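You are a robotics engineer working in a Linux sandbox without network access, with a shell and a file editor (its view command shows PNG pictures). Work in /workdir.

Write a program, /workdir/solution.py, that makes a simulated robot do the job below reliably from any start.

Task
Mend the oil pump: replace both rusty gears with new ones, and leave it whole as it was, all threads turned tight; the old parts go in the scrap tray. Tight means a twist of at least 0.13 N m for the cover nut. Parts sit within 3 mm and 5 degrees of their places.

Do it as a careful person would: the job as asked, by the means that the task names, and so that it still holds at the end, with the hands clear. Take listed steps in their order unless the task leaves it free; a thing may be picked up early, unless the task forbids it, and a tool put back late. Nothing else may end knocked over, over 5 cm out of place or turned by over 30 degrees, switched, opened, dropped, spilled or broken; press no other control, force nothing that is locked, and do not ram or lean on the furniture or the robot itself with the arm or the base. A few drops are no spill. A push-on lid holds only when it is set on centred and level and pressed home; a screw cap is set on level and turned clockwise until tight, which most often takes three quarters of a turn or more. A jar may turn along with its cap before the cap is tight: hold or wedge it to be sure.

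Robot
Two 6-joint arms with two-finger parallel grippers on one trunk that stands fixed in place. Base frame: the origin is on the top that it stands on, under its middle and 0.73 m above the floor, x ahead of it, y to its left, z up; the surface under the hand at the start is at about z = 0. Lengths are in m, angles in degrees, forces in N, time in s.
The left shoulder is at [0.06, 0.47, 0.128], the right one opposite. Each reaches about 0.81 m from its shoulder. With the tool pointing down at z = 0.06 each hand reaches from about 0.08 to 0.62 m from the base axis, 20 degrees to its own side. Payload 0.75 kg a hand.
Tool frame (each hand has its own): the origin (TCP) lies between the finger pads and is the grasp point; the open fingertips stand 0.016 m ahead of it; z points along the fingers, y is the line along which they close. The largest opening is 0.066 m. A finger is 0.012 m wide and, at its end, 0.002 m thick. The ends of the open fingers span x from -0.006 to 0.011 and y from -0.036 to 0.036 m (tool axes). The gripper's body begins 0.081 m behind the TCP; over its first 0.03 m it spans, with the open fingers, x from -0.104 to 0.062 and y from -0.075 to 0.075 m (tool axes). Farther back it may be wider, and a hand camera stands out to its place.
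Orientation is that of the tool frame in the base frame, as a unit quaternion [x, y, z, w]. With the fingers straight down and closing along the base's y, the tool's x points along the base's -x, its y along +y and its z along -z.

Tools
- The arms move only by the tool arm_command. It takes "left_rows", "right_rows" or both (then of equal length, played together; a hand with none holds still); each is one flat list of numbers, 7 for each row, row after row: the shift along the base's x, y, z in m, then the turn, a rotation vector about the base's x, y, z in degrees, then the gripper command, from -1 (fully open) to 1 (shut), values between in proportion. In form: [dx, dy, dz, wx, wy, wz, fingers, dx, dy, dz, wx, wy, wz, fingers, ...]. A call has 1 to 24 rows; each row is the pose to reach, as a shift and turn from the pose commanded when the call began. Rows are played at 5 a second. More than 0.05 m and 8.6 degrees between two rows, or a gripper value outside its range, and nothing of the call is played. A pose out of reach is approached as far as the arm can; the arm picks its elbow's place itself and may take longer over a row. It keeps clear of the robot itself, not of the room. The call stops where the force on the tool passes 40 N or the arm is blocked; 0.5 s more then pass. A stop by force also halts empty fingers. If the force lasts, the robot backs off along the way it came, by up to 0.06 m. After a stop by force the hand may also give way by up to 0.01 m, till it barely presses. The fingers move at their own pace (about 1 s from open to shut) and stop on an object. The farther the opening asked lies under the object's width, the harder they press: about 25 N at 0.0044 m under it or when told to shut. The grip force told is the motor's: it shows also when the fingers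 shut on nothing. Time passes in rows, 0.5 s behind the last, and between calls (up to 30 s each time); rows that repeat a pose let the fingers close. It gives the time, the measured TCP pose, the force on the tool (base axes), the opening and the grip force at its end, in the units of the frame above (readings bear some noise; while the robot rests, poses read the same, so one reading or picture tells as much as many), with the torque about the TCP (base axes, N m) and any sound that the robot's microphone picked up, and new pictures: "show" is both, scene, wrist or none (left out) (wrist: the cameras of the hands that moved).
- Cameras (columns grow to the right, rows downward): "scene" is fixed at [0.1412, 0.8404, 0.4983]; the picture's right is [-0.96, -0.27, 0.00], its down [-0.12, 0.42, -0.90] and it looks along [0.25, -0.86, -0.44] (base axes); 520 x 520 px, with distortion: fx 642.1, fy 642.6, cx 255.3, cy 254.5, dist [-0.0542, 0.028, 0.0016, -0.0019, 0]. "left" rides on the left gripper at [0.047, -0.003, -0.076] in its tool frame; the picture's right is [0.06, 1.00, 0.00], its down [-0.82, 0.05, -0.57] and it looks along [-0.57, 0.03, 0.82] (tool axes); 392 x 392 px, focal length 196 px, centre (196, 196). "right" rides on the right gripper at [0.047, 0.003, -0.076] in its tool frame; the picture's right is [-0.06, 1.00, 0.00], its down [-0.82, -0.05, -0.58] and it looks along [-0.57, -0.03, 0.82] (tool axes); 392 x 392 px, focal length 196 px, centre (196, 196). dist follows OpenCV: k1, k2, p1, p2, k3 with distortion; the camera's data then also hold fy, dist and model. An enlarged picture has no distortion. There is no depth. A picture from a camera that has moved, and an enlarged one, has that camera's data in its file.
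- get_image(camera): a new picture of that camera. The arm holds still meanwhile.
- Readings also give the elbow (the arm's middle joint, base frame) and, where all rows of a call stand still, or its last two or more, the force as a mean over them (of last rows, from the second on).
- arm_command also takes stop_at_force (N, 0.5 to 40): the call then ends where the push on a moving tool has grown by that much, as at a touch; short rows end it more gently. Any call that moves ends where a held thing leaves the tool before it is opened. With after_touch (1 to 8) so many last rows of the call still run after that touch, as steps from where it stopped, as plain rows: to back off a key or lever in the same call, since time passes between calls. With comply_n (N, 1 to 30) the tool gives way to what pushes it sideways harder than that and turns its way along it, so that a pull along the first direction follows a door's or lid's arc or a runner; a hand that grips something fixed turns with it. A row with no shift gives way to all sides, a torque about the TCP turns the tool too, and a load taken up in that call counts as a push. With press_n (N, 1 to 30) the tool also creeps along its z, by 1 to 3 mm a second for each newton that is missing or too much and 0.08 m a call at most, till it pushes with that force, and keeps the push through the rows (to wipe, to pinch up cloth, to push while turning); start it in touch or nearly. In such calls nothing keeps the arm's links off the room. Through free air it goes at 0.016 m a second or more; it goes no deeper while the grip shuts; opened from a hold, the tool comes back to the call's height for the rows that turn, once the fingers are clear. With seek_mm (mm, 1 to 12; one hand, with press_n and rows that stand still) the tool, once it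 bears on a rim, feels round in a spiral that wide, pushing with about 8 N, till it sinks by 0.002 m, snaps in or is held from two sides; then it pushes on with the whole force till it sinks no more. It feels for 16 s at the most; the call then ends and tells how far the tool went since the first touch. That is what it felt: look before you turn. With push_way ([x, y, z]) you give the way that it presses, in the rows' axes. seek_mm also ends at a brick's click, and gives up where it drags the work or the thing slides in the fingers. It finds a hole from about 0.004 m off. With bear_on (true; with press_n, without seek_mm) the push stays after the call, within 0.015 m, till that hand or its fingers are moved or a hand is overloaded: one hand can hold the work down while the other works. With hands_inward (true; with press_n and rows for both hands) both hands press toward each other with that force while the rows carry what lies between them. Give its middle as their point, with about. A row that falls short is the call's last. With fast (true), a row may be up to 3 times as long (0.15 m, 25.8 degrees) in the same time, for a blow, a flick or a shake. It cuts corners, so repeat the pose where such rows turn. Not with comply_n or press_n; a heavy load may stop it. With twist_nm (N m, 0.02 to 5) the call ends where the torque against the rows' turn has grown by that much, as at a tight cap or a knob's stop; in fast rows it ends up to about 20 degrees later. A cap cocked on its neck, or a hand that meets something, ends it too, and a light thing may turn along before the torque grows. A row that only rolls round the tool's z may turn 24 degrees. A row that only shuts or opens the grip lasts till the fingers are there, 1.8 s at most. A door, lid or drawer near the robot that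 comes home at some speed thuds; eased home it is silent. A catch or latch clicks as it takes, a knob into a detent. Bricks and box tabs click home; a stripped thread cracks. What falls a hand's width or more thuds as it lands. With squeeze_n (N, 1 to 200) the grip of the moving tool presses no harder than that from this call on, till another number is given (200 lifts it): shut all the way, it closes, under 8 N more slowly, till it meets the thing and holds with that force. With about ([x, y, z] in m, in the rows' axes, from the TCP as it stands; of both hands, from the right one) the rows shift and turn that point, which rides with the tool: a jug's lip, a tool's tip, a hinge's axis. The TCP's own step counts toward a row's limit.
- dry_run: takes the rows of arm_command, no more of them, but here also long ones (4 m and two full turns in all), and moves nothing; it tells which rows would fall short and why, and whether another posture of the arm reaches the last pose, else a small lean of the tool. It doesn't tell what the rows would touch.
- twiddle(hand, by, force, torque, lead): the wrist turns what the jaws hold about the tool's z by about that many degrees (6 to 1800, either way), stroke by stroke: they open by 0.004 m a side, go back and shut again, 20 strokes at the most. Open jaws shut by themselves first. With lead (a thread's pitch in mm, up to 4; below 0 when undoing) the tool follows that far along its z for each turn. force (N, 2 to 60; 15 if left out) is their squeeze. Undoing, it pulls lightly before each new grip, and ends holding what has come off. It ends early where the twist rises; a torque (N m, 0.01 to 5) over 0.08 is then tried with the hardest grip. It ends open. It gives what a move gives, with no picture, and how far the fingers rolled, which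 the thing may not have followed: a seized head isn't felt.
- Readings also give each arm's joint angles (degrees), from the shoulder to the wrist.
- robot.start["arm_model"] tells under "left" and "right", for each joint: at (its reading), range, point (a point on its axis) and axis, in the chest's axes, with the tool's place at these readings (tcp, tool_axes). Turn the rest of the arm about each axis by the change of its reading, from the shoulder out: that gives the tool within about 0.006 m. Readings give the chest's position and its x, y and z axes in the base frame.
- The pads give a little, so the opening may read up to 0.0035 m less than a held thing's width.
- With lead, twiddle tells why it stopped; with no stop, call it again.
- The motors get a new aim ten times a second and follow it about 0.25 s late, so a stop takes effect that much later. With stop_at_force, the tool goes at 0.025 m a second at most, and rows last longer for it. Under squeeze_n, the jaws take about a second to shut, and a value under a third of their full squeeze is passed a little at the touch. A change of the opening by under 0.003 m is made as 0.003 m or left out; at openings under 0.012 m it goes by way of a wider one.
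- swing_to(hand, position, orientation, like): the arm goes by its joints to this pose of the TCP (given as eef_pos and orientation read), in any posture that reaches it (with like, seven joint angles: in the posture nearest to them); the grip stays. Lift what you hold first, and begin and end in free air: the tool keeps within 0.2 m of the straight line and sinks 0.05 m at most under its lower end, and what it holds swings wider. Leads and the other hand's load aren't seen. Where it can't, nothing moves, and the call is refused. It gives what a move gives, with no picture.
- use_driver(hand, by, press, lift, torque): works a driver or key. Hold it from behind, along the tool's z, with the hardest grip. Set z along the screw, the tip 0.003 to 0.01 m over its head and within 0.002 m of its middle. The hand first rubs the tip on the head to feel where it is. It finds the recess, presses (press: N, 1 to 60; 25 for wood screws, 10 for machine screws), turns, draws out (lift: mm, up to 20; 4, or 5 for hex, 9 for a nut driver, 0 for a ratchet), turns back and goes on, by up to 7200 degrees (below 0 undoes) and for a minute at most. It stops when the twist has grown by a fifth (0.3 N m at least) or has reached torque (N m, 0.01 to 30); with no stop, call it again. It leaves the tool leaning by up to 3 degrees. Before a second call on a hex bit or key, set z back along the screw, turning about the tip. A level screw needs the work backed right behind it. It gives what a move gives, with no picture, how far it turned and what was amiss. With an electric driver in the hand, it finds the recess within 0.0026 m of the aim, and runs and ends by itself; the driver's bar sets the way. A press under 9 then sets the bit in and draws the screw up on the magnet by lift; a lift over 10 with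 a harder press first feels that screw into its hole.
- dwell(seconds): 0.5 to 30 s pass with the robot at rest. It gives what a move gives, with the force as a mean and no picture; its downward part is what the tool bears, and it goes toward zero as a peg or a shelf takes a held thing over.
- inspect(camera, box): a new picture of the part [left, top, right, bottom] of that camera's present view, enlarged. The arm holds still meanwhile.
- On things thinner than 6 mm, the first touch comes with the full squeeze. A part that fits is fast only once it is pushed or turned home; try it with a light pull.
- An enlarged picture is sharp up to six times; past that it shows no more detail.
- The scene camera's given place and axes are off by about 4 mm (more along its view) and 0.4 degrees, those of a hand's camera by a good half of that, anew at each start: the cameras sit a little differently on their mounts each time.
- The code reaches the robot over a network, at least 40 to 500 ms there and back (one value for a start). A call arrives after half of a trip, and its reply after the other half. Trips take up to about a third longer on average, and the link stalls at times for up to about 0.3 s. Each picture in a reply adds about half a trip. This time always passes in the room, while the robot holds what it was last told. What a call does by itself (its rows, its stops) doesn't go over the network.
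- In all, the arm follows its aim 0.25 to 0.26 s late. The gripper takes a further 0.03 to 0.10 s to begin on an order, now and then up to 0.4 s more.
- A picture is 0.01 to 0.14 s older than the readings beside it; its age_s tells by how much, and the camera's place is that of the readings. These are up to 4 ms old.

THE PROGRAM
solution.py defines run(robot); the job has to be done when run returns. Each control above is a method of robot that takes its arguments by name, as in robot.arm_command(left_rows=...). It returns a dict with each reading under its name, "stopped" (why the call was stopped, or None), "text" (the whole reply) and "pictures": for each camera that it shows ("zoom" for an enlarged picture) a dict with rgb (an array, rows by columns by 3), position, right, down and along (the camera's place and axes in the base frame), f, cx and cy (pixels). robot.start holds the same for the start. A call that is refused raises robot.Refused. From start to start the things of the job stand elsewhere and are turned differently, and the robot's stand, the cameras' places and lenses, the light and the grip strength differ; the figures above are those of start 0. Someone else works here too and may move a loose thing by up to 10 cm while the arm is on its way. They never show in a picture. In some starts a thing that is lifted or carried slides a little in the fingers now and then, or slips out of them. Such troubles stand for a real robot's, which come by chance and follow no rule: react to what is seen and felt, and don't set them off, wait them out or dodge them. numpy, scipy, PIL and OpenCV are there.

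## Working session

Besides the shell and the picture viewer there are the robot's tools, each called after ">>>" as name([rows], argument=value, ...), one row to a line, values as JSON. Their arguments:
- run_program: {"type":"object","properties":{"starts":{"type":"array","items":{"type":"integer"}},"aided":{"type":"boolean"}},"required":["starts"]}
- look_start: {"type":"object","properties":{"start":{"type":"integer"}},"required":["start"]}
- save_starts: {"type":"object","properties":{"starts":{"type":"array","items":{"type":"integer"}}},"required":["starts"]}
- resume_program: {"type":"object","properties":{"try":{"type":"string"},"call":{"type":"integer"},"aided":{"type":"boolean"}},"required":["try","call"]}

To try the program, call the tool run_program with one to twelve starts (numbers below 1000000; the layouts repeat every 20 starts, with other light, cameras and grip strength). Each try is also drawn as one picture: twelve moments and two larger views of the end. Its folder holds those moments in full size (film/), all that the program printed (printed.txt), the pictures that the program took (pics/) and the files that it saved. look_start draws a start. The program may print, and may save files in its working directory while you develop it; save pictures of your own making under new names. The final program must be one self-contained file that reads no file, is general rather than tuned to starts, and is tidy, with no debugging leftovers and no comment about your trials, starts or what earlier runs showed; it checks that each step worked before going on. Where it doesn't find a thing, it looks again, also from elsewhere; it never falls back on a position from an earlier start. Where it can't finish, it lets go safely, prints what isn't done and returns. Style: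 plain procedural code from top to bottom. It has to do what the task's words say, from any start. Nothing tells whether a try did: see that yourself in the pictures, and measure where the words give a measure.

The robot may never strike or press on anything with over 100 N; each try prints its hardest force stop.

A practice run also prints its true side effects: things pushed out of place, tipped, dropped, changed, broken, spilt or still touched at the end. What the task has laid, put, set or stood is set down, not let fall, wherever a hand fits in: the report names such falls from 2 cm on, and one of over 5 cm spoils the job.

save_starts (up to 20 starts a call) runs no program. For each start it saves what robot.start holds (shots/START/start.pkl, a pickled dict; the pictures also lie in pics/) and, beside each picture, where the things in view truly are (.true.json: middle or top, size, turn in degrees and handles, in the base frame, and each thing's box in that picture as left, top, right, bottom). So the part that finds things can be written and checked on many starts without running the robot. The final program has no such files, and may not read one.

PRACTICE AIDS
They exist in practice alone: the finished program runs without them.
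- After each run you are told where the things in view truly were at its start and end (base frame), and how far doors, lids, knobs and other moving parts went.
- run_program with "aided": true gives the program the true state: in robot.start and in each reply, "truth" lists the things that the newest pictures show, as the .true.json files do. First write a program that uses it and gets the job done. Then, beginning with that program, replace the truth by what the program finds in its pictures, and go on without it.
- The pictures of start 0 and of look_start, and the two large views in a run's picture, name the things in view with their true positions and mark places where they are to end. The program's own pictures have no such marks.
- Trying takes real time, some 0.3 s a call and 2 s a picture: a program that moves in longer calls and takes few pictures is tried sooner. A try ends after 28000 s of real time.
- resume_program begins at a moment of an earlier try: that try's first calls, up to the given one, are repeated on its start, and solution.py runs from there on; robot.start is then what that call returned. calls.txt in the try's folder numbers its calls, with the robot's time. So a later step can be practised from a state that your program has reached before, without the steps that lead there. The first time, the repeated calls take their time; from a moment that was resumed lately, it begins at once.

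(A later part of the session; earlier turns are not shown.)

>>> run_program(starts=[120,121,123,124,125,126,127,128,129,130,131,133])

```text
start 120: the program ran to its end; ended at 938 s after 588 calls; force stops 0; side effects: none; picture: runs/021_start120/film.png
truly, at the start (base frame, m): bright gear middle [0.249, -0.365, 0.027], turned -69.0 degrees; bright gear middle [0.396, -0.014, 0.027], turned -167.0 degrees; pump cover middle [0.284, 0.031, 0.059], turned -100.0 degrees; cover nut middle [0.293, 0.079, 0.072], turned -100.0 degrees; cover nut middle [0.275, -0.017, 0.072], turned -100.0 degrees; rusty gear middle [0.287, 0.046, 0.039], turned -100.0 degrees; rusty gear middle [0.281, 0.016, 0.039], turned -82.0 degrees; w scrap top [0.353, 0.293, 0.004], turned -100.0 degrees; gear board middle [0.258, -0.218, 0.01], turned -100.0 degrees; scrap tray middle [0.353, 0.293, 0.018], turned -100.0 degrees; leaflet middle [0.555, 0.039, 0.133], turned -101.0 degrees
truly, at the end (base frame, m): bright gear middle [0.287, 0.046, 0.039], turned -28.0 degrees; bright gear middle [0.281, 0.016, 0.039], turned -82.0 degrees; pump cover middle [0.284, 0.031, 0.059], turned -101.0 degrees; cover nut middle [0.293, 0.079, 0.072], turned 130.0 degrees; cover nut middle [0.275, -0.017, 0.072], turned -105.0 degrees; rusty gear middle [0.355, 0.265, 0.031], turned -54.0 degrees; rusty gear middle [0.366, 0.324, 0.031], turned -55.0 degrees; w scrap top [0.353, 0.293, 0.004], turned -100.0 degrees; scrap tray middle [0.353, 0.293, 0.018], turned -100.0 degrees; gear board middle [0.258, -0.218, 0.01], turned -100.0 degrees
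Trying again: the nut is not between the fingers.
The pump is mended.

start 121: the program ran to its end; ended at 956 s after 612 calls; force stops 0; side effects: none; picture: runs/021_start121/film.png
truly, at the start (base frame, m): bright gear middle [0.421, -0.295, 0.027], turned 32.0 degrees; bright gear middle [0.238, -0.122, 0.027], turned 173.0 degrees; pump cover middle [0.221, 0.013, 0.059], turned -87.0 degrees; cover nut middle [0.219, 0.062, 0.072], turned -87.0 degrees; cover nut middle [0.224, -0.036, 0.072], turned -87.0 degrees; rusty gear middle [0.22, 0.028, 0.039], turned -87.0 degrees; rusty gear middle [0.222, -0.002, 0.039], turned -69.0 degrees; w scrap top [0.228, 0.284, 0.004], turned -87.0 degrees; leaflet middle [0.465, 0.149, 0.133], turned -79.0 degrees; gear board middle [0.253, -0.236, 0.01], turned -87.0 degrees; scrap tray middle [0.228, 0.284, 0.018], turned -87.0 degrees
truly, at the end (base frame, m): bright gear middle [0.222, -0.002, 0.039], turned 76.0 degrees; bright gear middle [0.22, 0.029, 0.039], turned -122.0 degrees; pump cover middle [0.221, 0.013, 0.059], turned -87.0 degrees; cover nut middle [0.219, 0.062, 0.072], turned 27.0 degrees; cover nut middle [0.224, -0.036, 0.072], turned -93.0 degrees; rusty gear middle [0.242, 0.259, 0.031], turned -87.0 degrees; rusty gear middle [0.236, 0.319, 0.031], turned -87.0 degrees; w scrap top [0.228, 0.284, 0.004], turned -87.0 degrees; scrap tray middle [0.228, 0.284, 0.018], turned -87.0 degrees; gear board middle [0.253, -0.236, 0.01], turned -87.0 degrees; leaflet middle [0.465, 0.149, 0.133], turned -79.0 degrees
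The pump is mended.

start 123: the program ran to its end; ended at 869 s after 564 calls; force stops 0; side effects: none; picture: runs/021_start123/film.png
truly, at the start (base frame, m): bright gear middle [0.226, -0.163, 0.027], turned -169.0 degrees; bright gear middle [0.173, -0.262, 0.027], turned -69.0 degrees; pump cover middle [0.274, -0.036, 0.059], turned -98.0 degrees; cover nut middle [0.281, 0.013, 0.072], turned -98.0 degrees; cover nut middle [0.267, -0.084, 0.072], turned -98.0 degrees; rusty gear middle [0.276, -0.02, 0.039], turned -98.0 degrees; rusty gear middle [0.272, -0.051, 0.039], turned -80.0 degrees; w scrap top [0.331, 0.229, 0.004], turned -98.0 degrees; leaflet middle [0.511, -0.043, 0.133], turned -89.0 degrees; gear board middle [0.259, -0.286, 0.01], turned -98.0 degrees; scrap tray middle [0.331, 0.229, 0.018], turned -98.0 degrees
truly, at the end (base frame, m): bright gear middle [0.276, -0.021, 0.039], turned -170.0 degrees; bright gear middle [0.272, -0.051, 0.039], turned -81.0 degrees; pump cover middle [0.274, -0.036, 0.059], turned -98.0 degrees; cover nut middle [0.281, 0.013, 0.072], turned -102.0 degrees; cover nut middle [0.267, -0.084, 0.072], turned -120.0 degrees; rusty gear middle [0.348, 0.26, 0.031], turned -52.0 degrees; rusty gear middle [0.315, 0.203, 0.031], turned -53.0 degrees; w scrap top [0.331, 0.229, 0.004], turned -98.0 degrees; gear board middle [0.259, -0.286, 0.01], turned -98.0 degrees; scrap tray middle [0.331, 0.229, 0.018], turned -98.0 degrees
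The pump is mended.

start 124: the program ran to its end; ended at 923 s after 576 calls; force stops 0; side effects: none; picture: runs/021_start124/film.png
truly, at the start (base frame, m): bright gear middle [0.113, -0.098, 0.027], turned -50.0 degrees; bright gear middle [0.297, -0.187, 0.027], turned -170.0 degrees; pump cover middle [0.271, -0.061, 0.059], turned -82.0 degrees; cover nut middle [0.264, -0.013, 0.072], turned -82.0 degrees; cover nut middle [0.278, -0.11, 0.072], turned -82.0 degrees; rusty gear middle [0.269, -0.046, 0.039], turned -82.0 degrees; rusty gear middle [0.273, -0.076, 0.039], turned -64.0 degrees; w scrap top [0.253, 0.209, 0.004], turned -82.0 degrees; gear board middle [0.326, -0.306, 0.01], turned -82.0 degrees; scrap tray middle [0.253, 0.209, 0.018], turned -82.0 degrees; leaflet middle [0.572, -0.121, 0.133], turned -83.0 degrees
truly, at the end (base frame, m): bright gear middle [0.274, -0.077, 0.039], turned -28.0 degrees; bright gear middle [0.269, -0.046, 0.039], turned -152.0 degrees; pump cover middle [0.272, -0.061, 0.059], turned -82.0 degrees; cover nut middle [0.264, -0.013, 0.072], turned -146.0 degrees; cover nut middle [0.278, -0.11, 0.072], turned -87.0 degrees; rusty gear middle [0.272, 0.182, 0.031], turned -82.0 degrees; rusty gear middle [0.26, 0.239, 0.031], turned -34.0 degrees; w scrap top [0.253, 0.209, 0.004], turned -82.0 degrees; gear board middle [0.326, -0.306, 0.01], turned -82.0 degrees; scrap tray middle [0.253, 0.209, 0.018], turned -82.0 degrees
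Trying again: the nut is not between the fingers.
The pump is mended.

start 125: the program ran to its end; ended at 1087 s after 590 calls; force stops 0; side effects: none; picture: runs/021_start125/film.png
truly, at the start (base frame, m): bright gear middle [0.268, 0.075, 0.027], turned -73.0 degrees; bright gear middle [0.179, -0.101, 0.027], turned -146.0 degrees; pump cover middle [0.298, -0.063, 0.059], turned -91.0 degrees; cover nut middle [0.299, -0.014, 0.072], turned -91.0 degrees; cover nut middle [0.298, -0.112, 0.072], turned -91.0 degrees; rusty gear middle [0.298, -0.048, 0.039], turned -91.0 degrees; rusty gear middle [0.298, -0.079, 0.039], turned -73.0 degrees; w scrap top [0.321, 0.206, 0.004], turned -91.0 degrees; gear board middle [0.316, -0.314, 0.01], turned -91.0 degrees; leaflet middle [0.543, -0.066, 0.133], turned -104.0 degrees; scrap tray middle [0.321, 0.206, 0.018], turned -91.0 degrees
truly, at the end (base frame, m): bright gear middle [0.299, -0.048, 0.039], turned -91.0 degrees; bright gear middle [0.298, -0.079, 0.039], turned -144.0 degrees; pump cover middle [0.298, -0.064, 0.059], turned -91.0 degrees; cover nut middle [0.299, -0.014, 0.072], turned 145.0 degrees; cover nut middle [0.298, -0.112, 0.072], turned -98.0 degrees; rusty gear middle [0.333, 0.177, 0.031], turned -46.0 degrees; rusty gear middle [0.333, 0.235, 0.031], turned -44.0 degrees; w scrap top [0.321, 0.206, 0.004], turned -91.0 degrees; gear board middle [0.316, -0.314, 0.01], turned -91.0 degrees; scrap tray middle [0.321, 0.206, 0.018], turned -91.0 degrees
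Trying again: the nut is not between the fingers.
The pump is mended.

start 126: the program ran to its end; ended at 1569 s after 785 calls; force stops 0; side effects: none; picture: runs/021_start126/film.png
truly, at the start (base frame, m): bright gear middle [0.035, -0.332, 0.027], turned 18.0 degrees; bright gear middle [0.11, -0.205, 0.027], turned 106.0 degrees; pump cover middle [0.201, -0.109, 0.059], turned -98.0 degrees; cover nut middle [0.208, -0.06, 0.072], turned -98.0 degrees; cover nut middle [0.195, -0.157, 0.072], turned -98.0 degrees; w scrap top [0.257, 0.156, 0.004], turned -98.0 degrees; gear board middle [0.188, -0.359, 0.01], turned -98.0 degrees; scrap tray middle [0.257, 0.156, 0.018], turned -98.0 degrees
truly, at the end (base frame, m): pump cover middle [0.202, -0.109, 0.059], turned -98.0 degrees; cover nut middle [0.208, -0.06, 0.072], turned -116.0 degrees; cover nut middle [0.195, -0.157, 0.072], turned -104.0 degrees; rusty gear middle [0.265, 0.126, 0.031], turned -50.0 degrees; rusty gear middle [0.278, 0.186, 0.031], turned -57.0 degrees; w scrap top [0.258, 0.156, 0.004], turned -98.0 degrees; gear board middle [0.188, -0.359, 0.01], turned -98.0 degrees; scrap tray middle [0.258, 0.156, 0.018], turned -98.0 degrees
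Trying again: the gear is not in its place.
Trying again: the fingers missed the gear.
Trying again: the nut did not go down to the cover.
The pump is mended.

start 127: the program ran to its end; ended at 872 s after 572 calls; force stops 0; side effects: none; picture: runs/021_start127/film.png
truly, at the start (base frame, m): bright gear middle [0.435, -0.172, 0.027], turned -80.0 degrees; bright gear middle [0.261, -0.362, 0.027], turned 76.0 degrees; pump cover middle [0.227, -0.002, 0.059], turned -81.0 degrees; cover nut middle [0.219, 0.046, 0.072], turned -81.0 degrees; cover nut middle [0.235, -0.051, 0.072], turned -81.0 degrees; rusty gear middle [0.23, -0.017, 0.039], turned -63.0 degrees; w scrap top [0.204, 0.267, 0.004], turned -81.0 degrees; leaflet middle [0.49, 0.153, 0.133], turned -96.0 degrees; gear board middle [0.287, -0.246, 0.01], turned -81.0 degrees; scrap tray middle [0.204, 0.267, 0.018], turned -81.0 degrees
truly, at the end (base frame, m): bright gear middle [0.23, -0.017, 0.039], turned -26.0 degrees; bright gear middle [0.225, 0.013, 0.039], turned 99.0 degrees; pump cover middle [0.228, -0.002, 0.059], turned -81.0 degrees; cover nut middle [0.219, 0.046, 0.072], turned -178.0 degrees; cover nut middle [0.235, -0.051, 0.072], turned -84.0 degrees; rusty gear middle [0.222, 0.245, 0.031], turned -82.0 degrees; rusty gear middle [0.209, 0.302, 0.031], turned -34.0 degrees; w scrap top [0.204, 0.267, 0.004], turned -81.0 degrees; gear board middle [0.287, -0.246, 0.01], turned -81.0 degrees; scrap tray middle [0.204, 0.267, 0.018], turned -81.0 degrees; leaflet middle [0.49, 0.153, 0.133], turned -96.0 degrees
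The pump is mended.

start 128: the program ran to its end; ended at 988 s after 571 calls; force stops 0; side effects: none; picture: runs/021_start128/film.png
truly, at the start (base frame, m): bright gear middle [0.23, -0.162, 0.027], turned 143.0 degrees; bright gear middle [0.034, -0.145, 0.027], turned 112.0 degrees; pump cover middle [0.162, -0.04, 0.059], turned -79.0 degrees; cover nut middle [0.153, 0.008, 0.072], turned -79.0 degrees; cover nut middle [0.172, -0.088, 0.072], turned -79.0 degrees; rusty gear middle [0.159, -0.025, 0.039], turned -79.0 degrees; rusty gear middle [0.165, -0.055, 0.039], turned -61.0 degrees; w scrap top [0.129, 0.229, 0.004], turned -79.0 degrees; leaflet middle [0.413, -0.042, 0.133], turned -92.0 degrees; gear board middle [0.231, -0.281, 0.01], turned -79.0 degrees; scrap tray middle [0.129, 0.229, 0.018], turned -79.0 degrees
truly, at the end (base frame, m): bright gear middle [0.16, -0.025, 0.039], turned 139.0 degrees; bright gear middle [0.166, -0.055, 0.039], turned 156.0 degrees; pump cover middle [0.163, -0.04, 0.059], turned -79.0 degrees; cover nut middle [0.153, 0.008, 0.072], turned -146.0 degrees; cover nut middle [0.172, -0.088, 0.072], turned -87.0 degrees; rusty gear middle [0.146, 0.205, 0.031], turned -76.0 degrees; rusty gear middle [0.135, 0.264, 0.031], turned -32.0 degrees; w scrap top [0.129, 0.229, 0.004], turned -79.0 degrees; gear board middle [0.231, -0.281, 0.01], turned -79.0 degrees; scrap tray middle [0.129, 0.229, 0.018], turned -79.0 degrees
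The pump is mended.

start 129: the program ran to its end; ended at 875 s after 567 calls; force stops 0; side effects: none; picture: runs/021_start129/film.png
truly, at the start (base frame, m): bright gear middle [0.221, -0.072, 0.027], turned -10.0 degrees; bright gear middle [0.055, -0.302, 0.027], turned -167.0 degrees; pump cover middle [0.254, 0.025, 0.059], turned -104.0 degrees; cover nut middle [0.266, 0.073, 0.072], turned -104.0 degrees; cover nut middle [0.242, -0.022, 0.072], turned -104.0 degrees; rusty gear middle [0.258, 0.04, 0.039], turned -104.0 degrees; rusty gear middle [0.25, 0.011, 0.039], turned -86.0 degrees; w scrap top [0.338, 0.283, 0.004], turned -104.0 degrees; leaflet middle [0.532, -0.097, 0.133], turned -118.0 degrees; scrap tray middle [0.338, 0.283, 0.018], turned -104.0 degrees; gear board middle [0.213, -0.222, 0.01], turned -104.0 degrees
truly, at the end (base frame, m): bright gear middle [0.25, 0.01, 0.039], turned 21.0 degrees; pump cover middle [0.254, 0.025, 0.059], turned -104.0 degrees; cover nut middle [0.266, 0.073, 0.072], turned -107.0 degrees; cover nut middle [0.242, -0.022, 0.072], turned 128.0 degrees; rusty gear middle [0.342, 0.252, 0.031], turned -58.0 degrees; rusty gear middle [0.355, 0.313, 0.031], turned -59.0 degrees; w scrap top [0.338, 0.283, 0.004], turned -104.0 degrees; scrap tray middle [0.338, 0.283, 0.018], turned -104.0 degrees; gear board middle [0.213, -0.222, 0.01], turned -104.0 degrees
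The pump is mended.

start 130: the program ran to its end; ended at 838 s after 544 calls; force stops 0; side effects: none; picture: runs/021_start130/film.png
truly, at the start (base frame, m): bright gear middle [0.142, -0.356, 0.027], turned -48.0 degrees; bright gear middle [0.183, -0.204, 0.027], turned -119.0 degrees; pump cover middle [0.209, -0.062, 0.059], turned -89.0 degrees; cover nut middle [0.208, -0.013, 0.072], turned -89.0 degrees; cover nut middle [0.21, -0.111, 0.072], turned -89.0 degrees; rusty gear middle [0.209, -0.047, 0.039], turned -89.0 degrees; rusty gear middle [0.21, -0.078, 0.039], turned -71.0 degrees; gear board middle [0.236, -0.312, 0.01], turned -89.0 degrees; leaflet middle [0.476, -0.164, 0.133], turned -103.0 degrees; scrap tray middle [0.222, 0.208, 0.018], turned -89.0 degrees
truly, at the end (base frame, m): bright gear middle [0.209, -0.047, 0.039], turned -124.0 degrees; pump cover middle [0.209, -0.063, 0.059], turned -89.0 degrees; cover nut middle [0.208, -0.013, 0.072], turned -109.0 degrees; cover nut middle [0.21, -0.111, 0.072], turned -112.0 degrees; rusty gear middle [0.235, 0.183, 0.031], turned -88.0 degrees; rusty gear middle [0.231, 0.241, 0.031], turned -43.0 degrees; gear board middle [0.236, -0.312, 0.01], turned -89.0 degrees; scrap tray middle [0.222, 0.208, 0.018], turned -89.0 degrees; leaflet middle [0.476, -0.164, 0.133], turned -103.0 degrees
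The pump is mended.

start 131: the program ran to its end; ended at 832 s after 420 calls; force stops 0; side effects: none; picture: runs/021_start131/film.png
truly, at the start (base frame, m): bright gear middle [0.221, -0.242, 0.027], turned -145.0 degrees; bright gear middle [0.337, -0.302, 0.027], turned 148.0 degrees; pump cover middle [0.159, -0.027, 0.059], turned -99.0 degrees; cover nut middle [0.166, 0.022, 0.072], turned -99.0 degrees; cover nut middle [0.151, -0.075, 0.072], turned -99.0 degrees; rusty gear middle [0.161, -0.012, 0.039], turned -99.0 degrees; rusty gear middle [0.156, -0.042, 0.039], turned -81.0 degrees; w scrap top [0.219, 0.237, 0.004], turned -99.0 degrees; leaflet middle [0.436, 0.0, 0.133], turned -112.0 degrees; scrap tray middle [0.219, 0.237, 0.018], turned -99.0 degrees; gear board middle [0.141, -0.277, 0.01], turned -99.0 degrees
truly, at the end (base frame, m): bright gear middle [0.221, -0.242, 0.027], turned -145.0 degrees; bright gear middle [0.337, -0.302, 0.027], turned 148.0 degrees; pump cover middle [0.062, -0.181, 0.015], turned -98.0 degrees; cover nut middle [0.103, 0.126, 0.006], turned -158.0 degrees; cover nut middle [0.067, -0.146, 0.006], turned -158.0 degrees; rusty gear middle [0.161, -0.012, 0.039], turned -99.0 degrees; rusty gear middle [0.156, -0.042, 0.039], turned -80.0 degrees; w scrap top [0.219, 0.237, 0.004], turned -99.0 degrees; gear board middle [0.141, -0.277, 0.01], turned -99.0 degrees; scrap tray middle [0.219, 0.237, 0.018], turned -99.0 degrees; leaflet middle [0.436, 0.0, 0.133], turned -112.0 degrees
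Trying again: the cover did not stay where it was set down.
Trying again: the cover did not stay where it was set down.
Trying again: the cover did not stay where it was set down.
Trying again: the cover did not stay where it was set down.
Trying again: the cover did not stay where it was set down.
Trying again: the cover did not stay where it was set down.
Trying again: the cover did not stay where it was set down.
Trying again: the cover did not stay where it was set down.
Trying again: the cover did not stay where it was set down.
Trying again: the cover did not stay where it was set down.
Stopped: the cover keeps getting lost. Not done: take off the cover; scrap a rusty gear; scrap a rusty gear; fit a new gear; fit a new gear; put the cover back; tighten a cover nut; tighten a cover nut.

start 133: the program ran to its end; ended at 886 s after 565 calls; force stops 0; side effects: none; picture: runs/021_start133/film.png
truly, at the start (base frame, m): bright gear middle [0.218, -0.062, 0.027], turned -122.0 degrees; bright gear middle [0.121, -0.26, 0.027], turned 32.0 degrees; pump cover middle [0.248, 0.075, 0.059], turned -94.0 degrees; cover nut middle [0.252, 0.124, 0.072], turned -94.0 degrees; cover nut middle [0.244, 0.027, 0.072], turned -94.0 degrees; rusty gear middle [0.249, 0.091, 0.039], turned -94.0 degrees; rusty gear middle [0.247, 0.06, 0.039], turned -76.0 degrees; w scrap top [0.289, 0.343, 0.004], turned -94.0 degrees; leaflet middle [0.532, -0.068, 0.133], turned -103.0 degrees; gear board middle [0.249, -0.175, 0.01], turned -94.0 degrees; scrap tray middle [0.289, 0.343, 0.018], turned -94.0 degrees
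truly, at the end (base frame, m): bright gear middle [0.249, 0.091, 0.039], turned -133.0 degrees; bright gear middle [0.247, 0.06, 0.039], turned 33.0 degrees; pump cover middle [0.249, 0.075, 0.059], turned -95.0 degrees; cover nut middle [0.252, 0.124, 0.072], turned -114.0 degrees; cover nut middle [0.244, 0.027, 0.072], turned -114.0 degrees; rusty gear middle [0.296, 0.316, 0.031], turned -50.0 degrees; rusty gear middle [0.302, 0.372, 0.031], turned -49.0 degrees; w scrap top [0.289, 0.343, 0.004], turned -94.0 degrees; scrap tray middle [0.289, 0.343, 0.018], turned -94.0 degrees; gear board middle [0.249, -0.175, 0.01], turned -94.0 degrees
The pump is mended.
```

View /workdir/runs/021_start131/film.png

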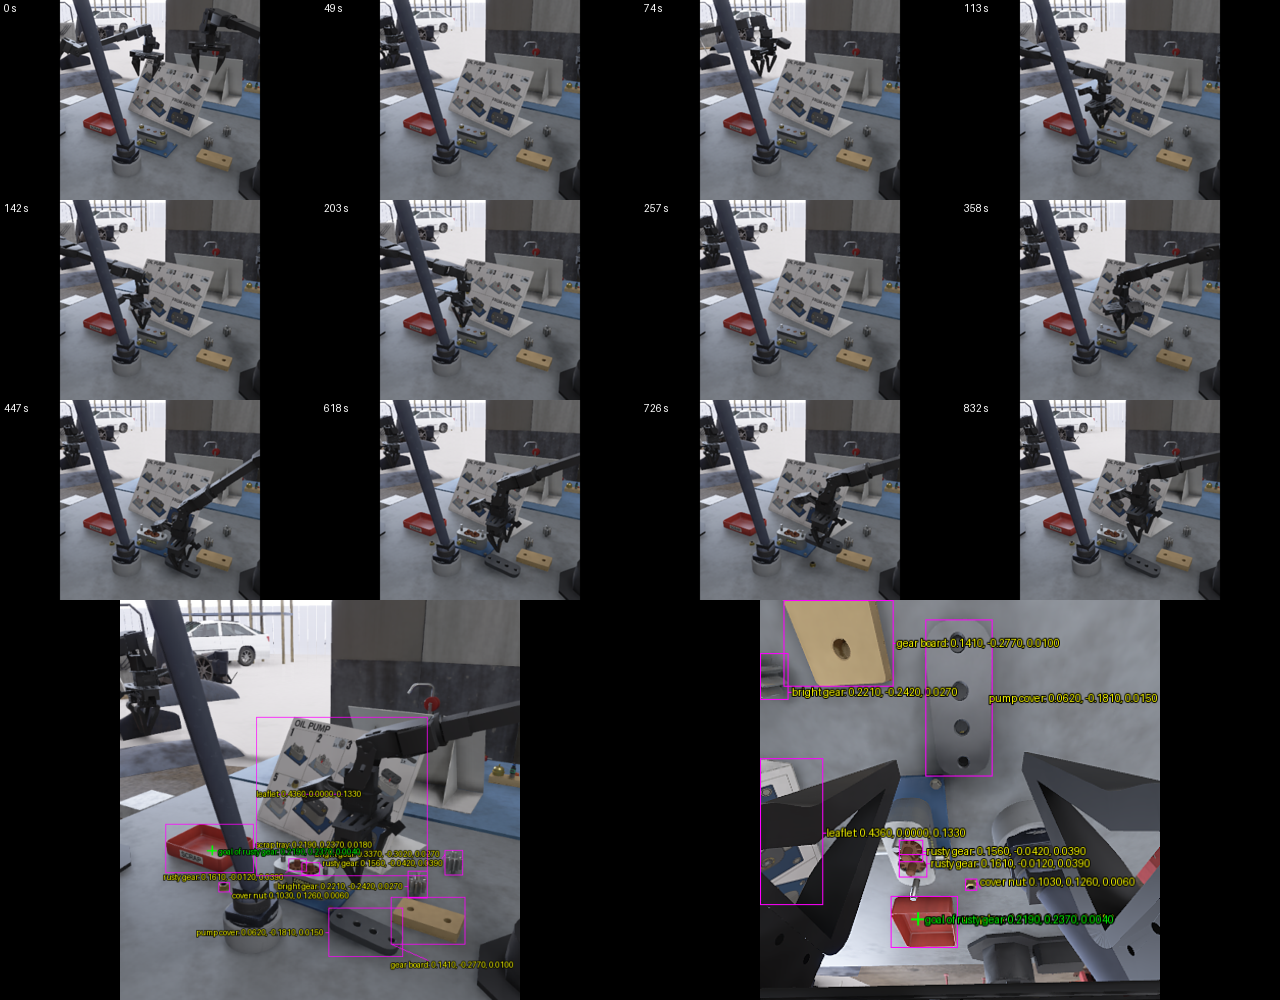

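```bash
cd /workdir && cat src/70_plan.py
```

```text
# ---------------------------------------------------------------- choosing places and ways

CRUISE = 0.094


def on_pump(pose):
    return room(pose[None, :3, 3] * [1, 1, 0], PUMP_SOLIDS[:1])[0] < 0.001


def on_stud(thing):
    x, y, z = thing.pose[:3, 3]
    return (thing.kind is NUT and np.hypot(abs(x) - STUD_X, y) < 0.003
            and z < NUT_FREE + 0.0025 and tilt_of(thing.pose) < 6)


def fallen(thing):
    return min(tilt_of(thing.pose @ end) for end in thing.kind.ends) > 25


def cramp(shop, arm, pose, width, thing=None):
    """How closely the hand, at a pose, comes to things: 0 is roomy, infinite is touching."""
    own = hand_points(width)
    points = apply(pose, own)
    solids = PUMP_SOLIDS + placed(ROBOT_SOLIDS, footing(arm)) + solids_of(shop, [thing])
    share = np.minimum(room(points, solids), points[:, 2]) / np.minimum(0.001 + 0.12 * (TIP - own[:, 2]), 0.015)
    if share.min() < 0:
        return np.inf
    over_tall = (on_map(shop.tall, points) + 0.015)[points[:, 2] < 0.28].max(initial=0)
    return 10 * max(0, 1 - share.min()) ** 2 + (over_tall / 0.02) ** 2


def strain(arm, pose):
    """How awkward a pose is for an arm: 0 is easy, infinite is out of reach."""
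    if norm(pose[:2, 3] - apply(footing(arm), arm.pivots[0])[:2]) > 0.72:
        return np.inf
    joints = readings_for(arm, pose)
    if joints is None or joints[2] < 32 or min(*(joints - arm.limits[:, 0]), *(arm.limits[:, 1] - joints)) < 12:
        return np.inf
    return norm([max(0, 70 - joints[2]) / 20, joints[3] / 45, max(0, 30 - abs(joints[4])) / 12, joints[5] / 150]) ** 2


def cruising(pose, thing=None, hold=None):
    """The pose raised until the hand, and a thing held so, clear the pump."""
    points = np.vstack([hand_points(0), *([apply(hold, thing.kind.corners)] if thing else [])])
    return raised(pose, max(0, CRUISE - apply(pose, points)[:, 2].min()))


def effort(shop, arm, place, thing, hold):
    """What it costs to bring the hand down on a place with a thing held so."""
    pose = place @ inv(hold)
    if slant_of(pose) > 57:
        return np.inf
    cost = strain(arm, cruising(pose, thing, hold))
    if cost == np.inf or strain(arm, pose) == np.inf:
        return np.inf
    return cost + cramp(shop, arm, pose, thing.kind.opening, thing)


def choose_place(shop, arm, thing, hold, places):
    """The easiest of some places for a thing held so, with its cost; earlier ones are preferred."""
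    spread = max(50, 0.7 * len(places))
    costs = [effort(shop, arm, place, thing, hold) + rank / spread for rank, place in enumerate(places)]
    return (min(costs), places[int(np.argmin(costs))]) if places else (np.inf, None)


def choose_grip(shop, thing, places):
    """The arm and the hold with which a thing is best taken and brought to one of places(arm)."""
    kind, best = thing.kind, (np.inf,)
    for arm in sorted(shop.arms, key=lambda arm: arm is not shop.busy):
        goals = places(arm)
        for lean in [0] if on_stud(thing) else kind.holds:
            least = abs(lean) / 15 + 0.5 * (arm is not shop.busy)
            options = [(pose, hold) for pose in (thing.pose @ end for end in kind.ends) for hold in kind.holds[lean]
                       if least < best[0] and abs((pose @ inv(hold))[2, 1]) < 0.35]
            costs = [least + effort(shop, arm, pose, thing, hold) for pose, hold in options]
            for index in np.argsort(costs)[:2]:
                pose, hold = options[index]
                if costs[index] < best[0]:
                    cost = costs[index] + choose_place(shop, arm, thing, hold, goals)[0]
                    best = min(best, (cost, arm, pose, hold), key=lambda option: option[0])
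    if best[0] == np.inf:
        raise Stuck(f"no hand can get at the {kind.name}")
    _, arm, thing.pose, hold = best
    return arm, hold


def free_places(shop, arm, thing):
    """Roomy places on the bare table within an arm's reach, the nearest to the pump first.

    A fallen nut is too low to be turned upright in one go: it is tipped till it topples the right way.
    """
    solids, shoulder = solids_of(shop, [thing]), apply(footing(arm), arm.pivots[0])
    rim, places = thing.kind.corners * [1, 1, 0] + (0, 0, 0.005), []
    for point in lattice([0.3, 0.3, 0], 0.015):
        far = norm(point[:2] - shoulder[:2])
        if not 0.2 < far < 0.54 or apply(inv(footing(arm)), point)[0] < 0.06:
            continue
        for yaw in range(0, thing.kind.period, 90):
            points = apply(flat(*point, yaw), rim)
            space = min(-on_map(shop.clutter, points).max(), room(points, solids).min())
            if space > 0.012:
                cost = norm(point) + 6 * max(0, 0.035 - space) + 2 * max(0, far - 0.48) + yaw / 3000
                places.append((cost, flat(*point, yaw)))
    best = [place for _, place in sorted(places, key=lambda place: place[0])[:24:2]]
    if thing.kind is NUT and fallen(thing):
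        return [place @ pose for tilt in ((34, 50) if tilt_of(thing.pose) < 135 else (111,))
                for pose in resting(NUT, tilt, range(0, 360, 60), range(0, 360, 30)) for place in best[::3]]
    return [place @ flat(0, 0, 0, yaw) for place in best for yaw in range(0, 360, max(60, thing.kind.period))]


def fly(shop, arm, goal, speed=0.18):
    """Take the hand up, across and down to a pose, by way of open space if it would come close to things."""
    here = tool_pose(arm)
    if apart(here, goal) > 0.015 or norm(gap(goal, here)[3:]) > 25:
        start, end = (cruising(pose, arm.load, arm.hold) for pose in (here, goal))
        way = [start, end]
        cramps = [cramp(shop, arm, tool_pose(arm, joints), arm.width, arm.load)
                  for joints in straight_path(arm, start, end, speed)]
        if max(cramps) > max(cramps[0], cramps[-1]) + 3:
            middle = apply(inv(footing(arm)), (start[:3, 3] + end[:3, 3]) / 2)
            hub = apply(footing(arm), (0.22, middle[1], max(start[2, 3], end[2, 3])))
            way[1:1] = [nudged(pose, hub - pose[:3, 3]) for pose in (start, end)]
    else:
        way = []
    for stop, following in zip(way, way[1:] + [goal]):
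        if min(norm(gap(stop, other) * [1000, 1000, 250, 1, 1, 1]) for other in (tool_pose(arm), following)) > 2:
            move(arm, stop, speed)
    if goal[2, 3] < CRUISE:
        speed /= 2
    if move(arm, goal, speed)["stopped"]:
        move(arm, goal, speed / 2)
    if norm(gap(goal, tool_pose(arm))[:3]) > 0.025:
        raise Stuck(f"the {arm.name} arm is held up")


def stand_by(shop, arm):
    side = np.sign(arm.pivots[0, 1])
    fly(shop, arm, footing(arm) @ hand_down((0.27, 0.44 * side, 0.28), -30 * side), 0.22)


def travel(shop, arm, goal):
    """Take a hand to a pose, with the other one out of the way."""
    if shop.busy is not arm:
        stand_by(shop, shop.busy)
        shop.busy = arm
    fly(shop, arm, goal)


def go_and_see(shop, point, distance, arms):
    """Point a hand's camera at a point from above; gives the arm, or None if none can."""
    options = []
    for arm in arms:
        for heading in range(0, 360, 30):
            for lean in (0, 20):
                pose = hand_down(point, heading, lean) @ frame((0, 0, -distance))
                cost = strain(arm, pose) + lean / 15 + (arm is not shop.busy)
                if cost < np.inf:
                    cost += cramp(shop, arm, pose, OPEN) + abs(wrapped(heading - heading_of(tool_pose(arm)))) / 180
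                    options.append((cost, arm, pose))
    cost, arm, pose = min(options, key=lambda option: option[0], default=(np.inf, None, None))
    if cost == np.inf:
        return None
    if not arm.load:
        open_to(arm, OPEN)
    travel(shop, arm, pose)
    return arm
```

```bash
cd /workdir && cat src/80_work.py
```

```text
# ---------------------------------------------------------------- finding things

NOWHERE = flat(0, 0, -1)


def add_thing(shop, kind, pose, rusty=False):
    thing = SimpleNamespace(kind=kind, pose=pose, doubt=STANDING, rusty=rusty)
    shop.things.append(thing)
    return thing


def places_taken(shop, thing):
    return [other.pose for other in shop.things if other.kind is thing.kind and other is not thing]


def has_its_colour(arm, thing):
    if thing.kind is GEAR:
        return looks_rusty(look_at(arm, thing, 0.004), thing) == thing.rusty
    return not (thing.kind is NUT and fallen(thing)) or brass_share(look_at(arm, thing, 0.004), thing) > 0.75


def confirm(shop, arm, thing, pose):
    """Whether a closer picture shows the thing near a pose, and not its twin or a drawing of it."""
    before, thing.pose = thing.pose, pose
    if recognise(shop, arm, thing, 0.008, LOOSE):
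        corners = apply(thing.pose, thing.kind.corners)
        if (corners[:, 2].min() > -0.009 and on_map(shop.tall, corners).min() < 0.02
                and all(apart(thing.pose, other) > 0.015 for other in places_taken(shop, thing))
                and has_its_colour(arm, thing)):
            thing.pose = raised(thing.pose, max(0, -corners[:, 2].min()))
            return True
    thing.pose = before
    return False


def pick_out(shop, arm, view, thing, last):
    """Find a thing in a picture: anywhere on the table, or on top of others near its last place."""
    kind, taken, solids = thing.kind, places_taken(shop, thing), PUMP_SOLIDS + solids_of(shop, [thing])
    if kind is NUT or thing.rusty:
        view = warm_parts(view)
    sightings = [sighting for poses in stances(kind) for sighting in detect(view, kind, poses, taken, solids)]
    if kind is not TRAY and apart(view.pose, last) < 0.14:
        poses = tumbled(kind, 0.085 if norm(last[:2, 3]) < 0.12 else 0.03)
        sightings += detect(view, kind, poses, taken, solids, last[:2, 3], 0.04, 4)
    return any(confirm(shop, arm, thing, pose) for _, pose in sorted(sightings, key=lambda sighting: -sighting[0]))


def hunt(shop, thing):
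    """Look for a thing from place after place, beginning where it was last known to be."""
    kind, last = thing.kind, thing.pose
    arms = [shop.busy] if shop.busy.load else shop.arms
    thing.pose = last if kind is TRAY else NOWHERE
    points = apply(footing(shop.busy), lattice([0.24, 0.44, 0], 0.04) + (0.25, 0, 0))
    points = points[np.argsort(norm(points[:, :2] - last[:2, 3], axis=1) + 0.15 * (points[:, 0] * last[0, 3] < 0))]
    points = np.vstack([last[:3, 3] * [1, 1, 0], points[on_map(shop.tall, points) < 0]])
    for distance in (kind.seen_from, 0.8 * kind.seen_from):
        unseen = np.ones(len(points), bool)
        for index, point in enumerate(points):
            height = kind.height + 0.04 * (norm(point) < 0.08)
            arm = unseen[index] and go_and_see(shop, point + (0, 0, height), distance, arms)
            if not arm:
                continue
            view = look(arm, WHOLE if kind is TRAY else AHEAD)
            if pick_out(shop, arm, view, thing, last):
                turns = round(wrapped(yaw_of(last) - yaw_of(thing.pose)) / kind.period)
                thing.pose = thing.pose @ flat(0, 0, 0, turns * kind.period)
                return
            corners = apply(inv(view.pose), points[:, None] + kind.corners[::3])
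            shown = (sample(view.clear, project(view, corners)) * (corners[..., 2] < 0.15 + 1.3 * distance)).all(1)
            unseen &= ~shown | hidden(points + (0, 0, 0.01), view.pose[:3, 3], PUMP_SOLIDS)
    raise Stuck(f"the {kind.name} is nowhere to be seen")


def find_pump(shop, arm):
    """Make the pump's frame the one that everything is reckoned in."""
    for x, y in ((0.24, -0.12), (0.24, -0.24), (0.24, 0.0), (0.16, -0.12), (0.32, -0.12)):
        move(arm, hand_down((x, y, 0.28), 90))
        view = look(arm, WHOLE)
        poses = [flat(0, 0, 0, yaw) for yaw in range(-135, -44, 6)]
        score, pose = search(view, closed_pump_edges, poses, (0.24, 0), 0.16, 0.004, 1.5)[0]
        arm.base = inv(pose)
        view.pose = tool_pose(arm) @ arm.mount
        if score > 0.44 and sight_pump(shop, arm, view):
            return
        arm.base = np.eye(4)
    raise Stuck("the pump is nowhere to be seen")


def survey(shop):
    """Get to know both arms on the pump, map the table and find the tray and the new gears."""
    left, right = shop.arms
    stand_by(shop, left)
    find_pump(shop, right)
    left.base = footing(right)
    bare, gears, trays = np.zeros(CELLS.shape[:2], bool), [], []
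    for arm, side in ((right, -1), (left, 1)):
        if not any(go_and_see(shop, (0, 0, BODY_TOP), distance, [arm]) and sight_pump(shop, arm, look(arm))
                   for distance in (0.13, 0.17, 0.1)):
            raise Stuck(f"the {arm.name} hand does not see the pump")
        for y, z in ((0.03, 0.22), (0.13, 0.28), (0.25, 0.28), (0.38, 0.28)):
            travel(shop, arm, footing(arm) @ hand_down((0.24, side * y, z), -90 * side))
            view = look(arm, WHOLE)
            sight_pump(shop, arm, view)
            trays += detect(view, TRAY, upright(TRAY), []) if arm is left else []
            for box in (UPPER_LEFT, UPPER_RIGHT):
                view = look(arm, box)
                bare |= bare_table(view)
                gears += detect(view, GEAR, upright(GEAR), [gear.pose for gear in shop.old_gears])
    bare = cv2.morphologyEx(bare.astype(np.uint8), cv2.MORPH_CLOSE, np.ones((3, 3), np.uint8)) > 0
    shop.clutter = depth_into(~bare)
    shop.tall = depth_into(~bare & (depth_into(shop.clutter > 0.085) > -0.12))
    first_of(shop, shop.tray, trays)
    for gear in shop.new_gears:
        first_of(shop, gear, gears)


def first_of(shop, thing, sightings):
    """Take a thing to be at the best sighting that is not yet taken, or else hunt for it."""
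    fresh = [(quality, pose) for quality, pose in sightings
             if all(apart(pose, other) > 0.03 for other in places_taken(shop, thing))]
    if fresh:
        thing.pose = levelled(max(fresh, key=lambda sighting: sighting[0])[1])
    else:
        thing.doubt = LOOSE
        hunt(shop, thing)


# ---------------------------------------------------------------- handling parts

def close_on(arm, thing, hold):
    """Shut the fingers on a thing that stands between them."""
    kind = thing.kind
    if not any(settle(arm, thing.pose @ inv(hold), kind.pad, within, within) for within in (0.0012, 0.002, 0.003)):
        raise Lost(f"the fingers do not get to the {kind.name}")
    set_fingers(arm, 0)
    if not -0.002 < arm.width - kind.width < (0.004 if fallen(thing) else 0.002):
        raise Lost(f"the fingers missed the {kind.name}")


def take_hold(shop, thing, places):
    """Look at a thing from above and from close by, and grip it so that it can go to one of places(arm)."""
    arm, hold = choose_grip(shop, thing, places)
    open_to(arm, thing.kind.opening)
    travel(shop, arm, cruising(raised(thing.pose @ inv(hold), 0.02)))
    if on_pump(thing.pose):
        sight_pump(shop, arm, look(arm))
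    if not recognise(shop, arm, thing, 0.016):
        raise Lost(f"the {thing.kind.name} is not in its place")
    short = 0.003 + 0.007 * np.sin(tilt_of(thing.pose) * RAD)
    above = (thing.pose @ flat(0, 0, short) if thing.kind is GEAR else raised(thing.pose, short)) @ inv(hold)
    if cramp(shop, arm, raised(above, 0.004), arm.width, thing) == np.inf:
        raise Lost(f"the {thing.kind.name} has to be taken another way")
    move(arm, above, speed=0.08 if thing.doubt is STANDING else 0.03)
    if not recognise(shop, arm, thing, 0.005):
        raise Lost(f"the {thing.kind.name} is not between the fingers")
    close_on(arm, thing, hold)
    return arm


def lift(arm, thing):
    """Draw a gripped thing straight up, clear of the pump, and see how it sits in the hand."""
    here = tool_pose(arm)
    arm.load, arm.hold = thing, inv(here) @ thing.pose
    arm.hold[1, 3] -= apply(arm.hold, apply(inv(arm.hold), thing.kind.pad) * (0, 0, 1))[1]
    goal = cruising(here, thing, arm.hold)
    move(arm, goal, speed=0.05 if on_pump(thing.pose) else 0.1)
    if goal[2, 3] - tool_pose(arm)[2, 3] > 0.012 or not measure_hold(arm):
        lower(arm, here)
        raise Lost(f"the {thing.kind.name} does not come up as it should")


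def let_go(arm, kind):
    """Open the fingers on a thing that rests on something, and draw them away."""
    arm.load = None
    rest(arm)
    set_fingers(arm, max(arm.width, kind.opening))
    move(arm, cruising(raised(tool_pose(arm), 0.02)), speed=0.1)


def set_down(shop, arm, places):
    """Stand the load on the table or in the tray, at the easiest of some places."""
    thing = arm.load
    cost, place = choose_place(shop, arm, thing, arm.hold, places)
    if cost == np.inf:
        raise Stuck(f"the {thing.kind.name} cannot be set down")
    travel(shop, arm, raised(place @ inv(arm.hold), 0.02))
    measure_hold(arm)
    move(arm, raised(place @ inv(arm.hold), 0.006), speed=0.06)
    lower(arm, place @ inv(arm.hold))
    let_go(arm, thing.kind)
    if tilt_of(place) > 90:
        raise Lost(f"the {thing.kind.name} is only half turned over")
    thing.pose, thing.doubt = flat(*thing.pose[:2, 3], lowest(thing.kind, place), yaw_of(thing.pose)), STANDING
    if not recognise(shop, arm, thing, 0.01):
        shop.clutter = np.maximum(shop.clutter, 0.015 - norm(CELLS - place[:3, 3], axis=2), dtype=np.float32)
        raise Lost(f"the {thing.kind.name} did not stay where it was set down")


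def fit_in(shop, arm, places, entry, push):
    """Bring the load home on the pump and let it go; it meets its guides at entry above its place."""
    thing, kind = arm.load, arm.load.kind
    cost, place = choose_place(shop, arm, thing, arm.hold, places)
    shifts = np.vstack([np.zeros((3, 2)), ngon(0, 0, kind.play, 4), ngon(0, 0, 2 * kind.play, 5)])
    if cost < np.inf:
        asides = [(-0.02, 0.05, 0), (-0.02, -0.05, 0)] if kind is COVER else []
        peeks = [cruising(place @ inv(arm.hold) @ frame(aside), thing, arm.hold) for aside in [*asides, (0, 0, 0)]]
        travel(shop, arm, min(peeks, key=lambda pose: strain(arm, pose) + cramp(shop, arm, pose, arm.width, thing) > 6))
        measure_hold(arm)
        sight_pump(shop, arm, look(arm))
        fly(shop, arm, cruising(place @ inv(arm.hold), thing, arm.hold))
    for shift in shifts if cost < np.inf else ():
        move(arm, raised(place @ inv(arm.hold), entry + 0.004), speed=0.06)
        measure_hold(arm)
        sight_pump(shop, arm, look(arm))
        goal = nudged(place, (*shift, 0)) @ inv(arm.hold)
        if slant_of(goal) > 35:
            break
        poised = tool_pose(arm, reach(arm, raised(goal, entry), arm.joints) - 0.4 * SHOULDER)
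        settle(arm, poised, arm.hold[:3, 3], 0.6 * kind.play, 0.0017)
        height = lower(arm, goal, push)
        if 0.002 < height < entry - 0.0015:
            wiggle(arm)
            height = lower(arm, goal, push)
        if height < 0.0025:
            let_go(arm, kind)
            thing.pose, thing.doubt = place, STANDING
            return place
        move(arm, raised(tool_pose(arm), entry + 0.003 - height), speed=0.05)
    set_down(shop, arm, free_places(shop, arm, thing))
    raise Lost(f"the {kind.name} does not go into its place as it is held")


def is_home(shop, arm, thing, place, within):
    """Whether a picture shows a thing sitting level in its place."""
    sight_pump(shop, arm, look(arm))
    thing.pose = place
    if not recognise(shop, arm, thing, 0.008, LOOSE):
        return False
    if norm(thing.pose[:3, 3] - place[:3, 3]) > within or tilt_of(thing.pose) > 4:
        return False
    thing.pose = flat(*place[:3, 3], yaw_of(thing.pose))
    return True


# ---------------------------------------------------------------- screwing

def stroke(arm, nut, angle, **options):
    """Turn a gripped nut, anticlockwise for angles above zero, and keep track of it."""
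    before = wrist(arm)
    reply = roll(arm, arm.command, angle, **options)
    turned = before - wrist(arm)
    nut.pose = nut.pose @ flat(0, 0, turned / 360 * PITCH, turned)
    nut.pose[2, 3] = np.clip(nut.pose[2, 3], COVER_TOP, NUT_FREE)
    if abs(arm.width - NUT.width) > 0.002:
        raise Lost("the fingers slipped off the nut")
    return reply


def regrip(shop, arm, nut, way):
    """Open, wind the wrist back for a long stroke that way, and take the nut by its flats again."""
    open_to(arm, NUT.opening)
    back = 60 * max(0, (WRIST_ROOM + 10 - way * wrist(arm)) // 60)
    if roll(arm, aim(arm, arm.joints), -way * back)["stopped"] or not recognise(shop, arm, nut, 0.006, ON_STUD):
        raise Lost("the nut is not between the fingers")
    nut.pose = flat(np.sign(nut.pose[0, 3]) * STUD_X, 0, nut.pose[2, 3], yaw_of(nut.pose))
    close_on(arm, nut, min(NUT.holds[0], key=lambda hold: norm(gap(nut.pose @ inv(hold), tool_pose(arm)))))


def unscrew(shop, arm, nut):
    """Turn a gripped nut off its stud, till a light pull lifts it."""
    stroke(arm, nut, 16, step=4)
    for _ in range(16):
        angle = max(0, wrist(arm) + WRIST_ROOM)
        stroke(arm, nut, angle, rise=np.clip(NUT_FREE - nut.pose[2, 3], 0, angle / 360 * PITCH))
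        if nut.pose[2, 3] > NUT_FREE - 0.0003:
            here = tool_pose(arm)
            move(arm, raised(here, 0.007), speed=0.03, least=np.inf)
            if tool_pose(arm)[2, 3] - here[2, 3] > 0.004:
                nut.pose = tool_pose(arm) @ inv(here) @ nut.pose
                return
        regrip(shop, arm, nut, 1)
    raise Stuck("a cover nut does not come off")


def twist_on(arm, reply):
    return reply[arm.name + "_moment"][2]


def screw_down(shop, arm, nut):
    """Run a gripped nut down its stud, slowly at the end, and turn it tight."""
    to_go, drags = (nut.pose[2, 3] - COVER_TOP) / PITCH * 360, [0.04]
    for _ in range(20):
        if nut.pose[2, 3] > NUT_FREE - 0.0008:
            lower(arm, tool_pose(arm))
        angle = max(0, WRIST_ROOM - wrist(arm))
        if to_go > 340:
            angle = min(angle, to_go - 240)
            reply = stroke(arm, nut, -angle, twist_nm=0.2, rise=-angle / 360 * PITCH)
        else:
            reply = stroke(arm, nut, -angle, step=5, twist_nm=0.1)
        to_go -= angle
        if not reply["stopped"]:
            drags.append(abs(twist_on(arm, reply)))
        elif tighten(arm, nut, max(0.04, np.median(drags))):
            return
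        regrip(shop, arm, nut, -1)
    raise Stuck("a cover nut does not get tight")


def tighten(arm, nut, drag):
    """Turn in small steps till the twist, less the wrist's drag, is well past TIGHT or the fingers give."""
    width, twists = arm.width, [0, 0]
    while (min(twists[-2:]) < 1.3 * TIGHT and len(twists) < 16
           and arm.width < width + 0.00035 and wrist(arm) < WRIST_ROOM + 20):
        twists.append(twist_on(arm, stroke(arm, nut, -2)) - drag)
    return sorted(twists)[-2] > 1.15 * TIGHT


# ---------------------------------------------------------------- the steps of the job

def put_aside(shop, thing):
    """Take a part off the pump, or from wherever it lies, and stand it on the bare table."""
    arm = take_hold(shop, thing, lambda arm: free_places(shop, arm, thing))
    if on_stud(thing):
        unscrew(shop, arm, thing)
    lift(arm, thing)
    set_down(shop, arm, free_places(shop, arm, thing))


def pick_up(shop, thing, places):
    """Lift a thing that is to go to one of the places; one that has fallen over is stood up first."""
    if fallen(thing):
        put_aside(shop, thing)
    arm = take_hold(shop, thing, lambda arm: places)
    lift(arm, thing)
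    return arm


def in_tray(shop, gear):
    middle = apply(inv(shop.tray.pose) @ gear.pose, (0, 0, GEAR_HEIGHT / 2))
    return (np.abs(middle) < (0.078, 0.053, TRAY_HEIGHT)).all()


def tray_places(shop, gear):
    others = solids_of(shop, [gear, shop.tray])
    spots = [shop.tray.pose @ flat(side * x, y, TRAY_FLOOR)
             for x in (0.03, 0.05) for side in (1, -1) for y in (0.012, -0.012)]
    roomy = [spot for spot in spots if room(raised(spot, 0.02)[None, :3, 3], others)[0] > 0.028]
    return [spot @ flat(0, 0, 0, yaw) for spot in roomy[:4] for yaw in range(0, 360, 45)]


def find_tray(shop, arm):
    """Measure the tray anew; if it has been moved, what is in it has gone along."""
    before = shop.tray.pose
    if not recognise(shop, arm, shop.tray, 0.02):
        hunt(shop, shop.tray)
    turn = wrapped(yaw_of(shop.tray.pose) - yaw_of(before), TRAY.period)
    shop.tray.pose = flat(*shop.tray.pose[:2, 3], 0, yaw_of(before) + turn)
    for gear in shop.scrapped:
        gear.pose = shop.tray.pose @ inv(before) @ gear.pose


def scrap(shop, gear):
    """Stand a rusty gear in the scrap tray."""
    if not in_tray(shop, gear):
        arm = pick_up(shop, gear, tray_places(shop, gear))
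        cost, place = choose_place(shop, arm, gear, arm.hold, tray_places(shop, gear))
        if cost < np.inf:
            travel(shop, arm, raised(place @ inv(arm.hold), CRUISE + 0.02))
        find_tray(shop, arm)
        set_down(shop, arm, tray_places(shop, gear))
    find_tray(shop, shop.busy)
    if not in_tray(shop, gear):
        raise Lost("the rusty gear is not in the tray")
    shop.scrapped.append(gear)


def fit_gear(shop, gear, seat):
    places = [seat @ flat(0, 0, 0, yaw) for yaw in range(0, 360, GEAR.period)]
    arm = pick_up(shop, gear, places)
    place = fit_in(shop, arm, places, BODY_TOP - GEAR_SEAT - 0.014, 0.011)
    if not is_home(shop, arm, gear, place, 0.0025):
        raise Lost("the new gear is not seated")


def fit_cover(shop, cover):
    place = flat(0, 0, BODY_TOP)
    arm = pick_up(shop, cover, [place])
    fit_in(shop, arm, [place], STUD_TOP - BODY_TOP, 0.011)
    if not is_home(shop, arm, cover, place, 0.002):
        raise Lost("the cover is not seated")


def fit_nut(shop, nut, x):
    """Set a nut on the stud at x and screw it tight."""
    places = [flat(x, 0, NUT_FREE, yaw) for yaw in range(0, 360, 30)]
    if not on_stud(nut):
        fit_in(shop, pick_up(shop, nut, places), places, STUD_TOP - NUT_FREE, 0.006)
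    arm = take_hold(shop, nut, lambda arm: places)
    screw_down(shop, arm, nut)
    let_go(arm, NUT)
    if not is_home(shop, arm, nut, flat(x, 0, COVER_TOP, yaw_of(nut.pose)), 0.002):
        put_aside(shop, nut)
        raise Lost("the nut did not go down to the cover")


def attempt(shop, step, thing, *arguments):
    """Do a step with a part; when the part gets lost, find it and begin the step again."""
    for _ in range(10):
        first = thing.pose
        try:
            return step(shop, thing, *arguments)
        except Lost as trouble:
            print(f"Trying again: {trouble}.")
            let_go(shop.busy, thing.kind)
            thing.doubt = LOOSE
            near = [pose for pose in (thing.pose, first) if apart(pose, tool_pose(shop.busy)) < 0.06]
            if not any(confirm(shop, shop.busy, thing, pose) for pose in near):
                hunt(shop, thing)
    raise Stuck(f"the {thing.kind.name} keeps getting lost")


def open_shop(robot):
    """The arms and all the things of the job, as far as they are known before looking."""
    arms = [make_arm(robot, name) for name in ("left", "right")]
    nowhere = np.full(CELLS.shape[:2], -1, np.float32)
    shop = SimpleNamespace(arms=arms, busy=arms[1], things=[], scrapped=[], clutter=nowhere, tall=nowhere)
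    for arm in arms:
        arm.lens = view_of(robot.start["pictures"][arm.name])
        if not calibrate_mount(arm, arm.lens):
            calibrate_mount(arm, look(arm, WHOLE))
    shop.seats = [flat(-BORE_X, 0, GEAR_SEAT), flat(BORE_X, 0, GEAR_SEAT, 18)]
    shop.cover = add_thing(shop, COVER, flat(0, 0, BODY_TOP))
    shop.nuts = [add_thing(shop, NUT, flat(x, 0, COVER_TOP)) for x in (-STUD_X, STUD_X)]
    shop.old_gears = [add_thing(shop, GEAR, seat, rusty=True) for seat in shop.seats]
    shop.new_gears = [add_thing(shop, GEAR, NOWHERE) for _ in shop.seats]
    shop.tray = add_thing(shop, TRAY, NOWHERE)
    return shop


def give_up(shop):
    """Set down what is held, open the hand and take it away."""
    arm = shop.busy
    with suppress(Stuck, Lost, arm.robot.Refused):
        if arm.load:
            move(arm, cruising(tool_pose(arm), arm.load, arm.hold), speed=0.05)
            set_down(shop, arm, free_places(shop, arm, arm.load))
    with suppress(Stuck, Lost, arm.robot.Refused):
        if arm.load:
            lower(arm, raised(tool_pose(arm), -lowest(arm.load.kind, arm.load.pose)))
    with suppress(Stuck, arm.robot.Refused):
        let_go(arm, arm.load.kind if arm.load else NUT)


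def run(robot):
    shop = open_shop(robot)
    steps = [*[("take off a cover nut", put_aside, nut) for nut in shop.nuts],
             ("take off the cover", put_aside, shop.cover),
             *[("scrap a rusty gear", scrap, gear) for gear in shop.old_gears],
             *[("fit a new gear", fit_gear, gear, seat) for gear, seat in zip(shop.new_gears, shop.seats)],
             ("put the cover back", fit_cover, shop.cover),
             *[("tighten a cover nut", fit_nut, nut, x) for nut, x in zip(shop.nuts[::-1], (STUD_X, -STUD_X))]]
    try:
        survey(shop)
        while steps:
            attempt(shop, *steps[0][1:])
            steps.pop(0)
        stand_by(shop, shop.busy)
        print("The pump is mended.")
    except (Stuck, robot.Refused) as trouble:
        print(f"Stopped: {trouble}. Not done: {'; '.join(step[0] for step in steps) or 'nothing'}.")
        give_up(shop)
```

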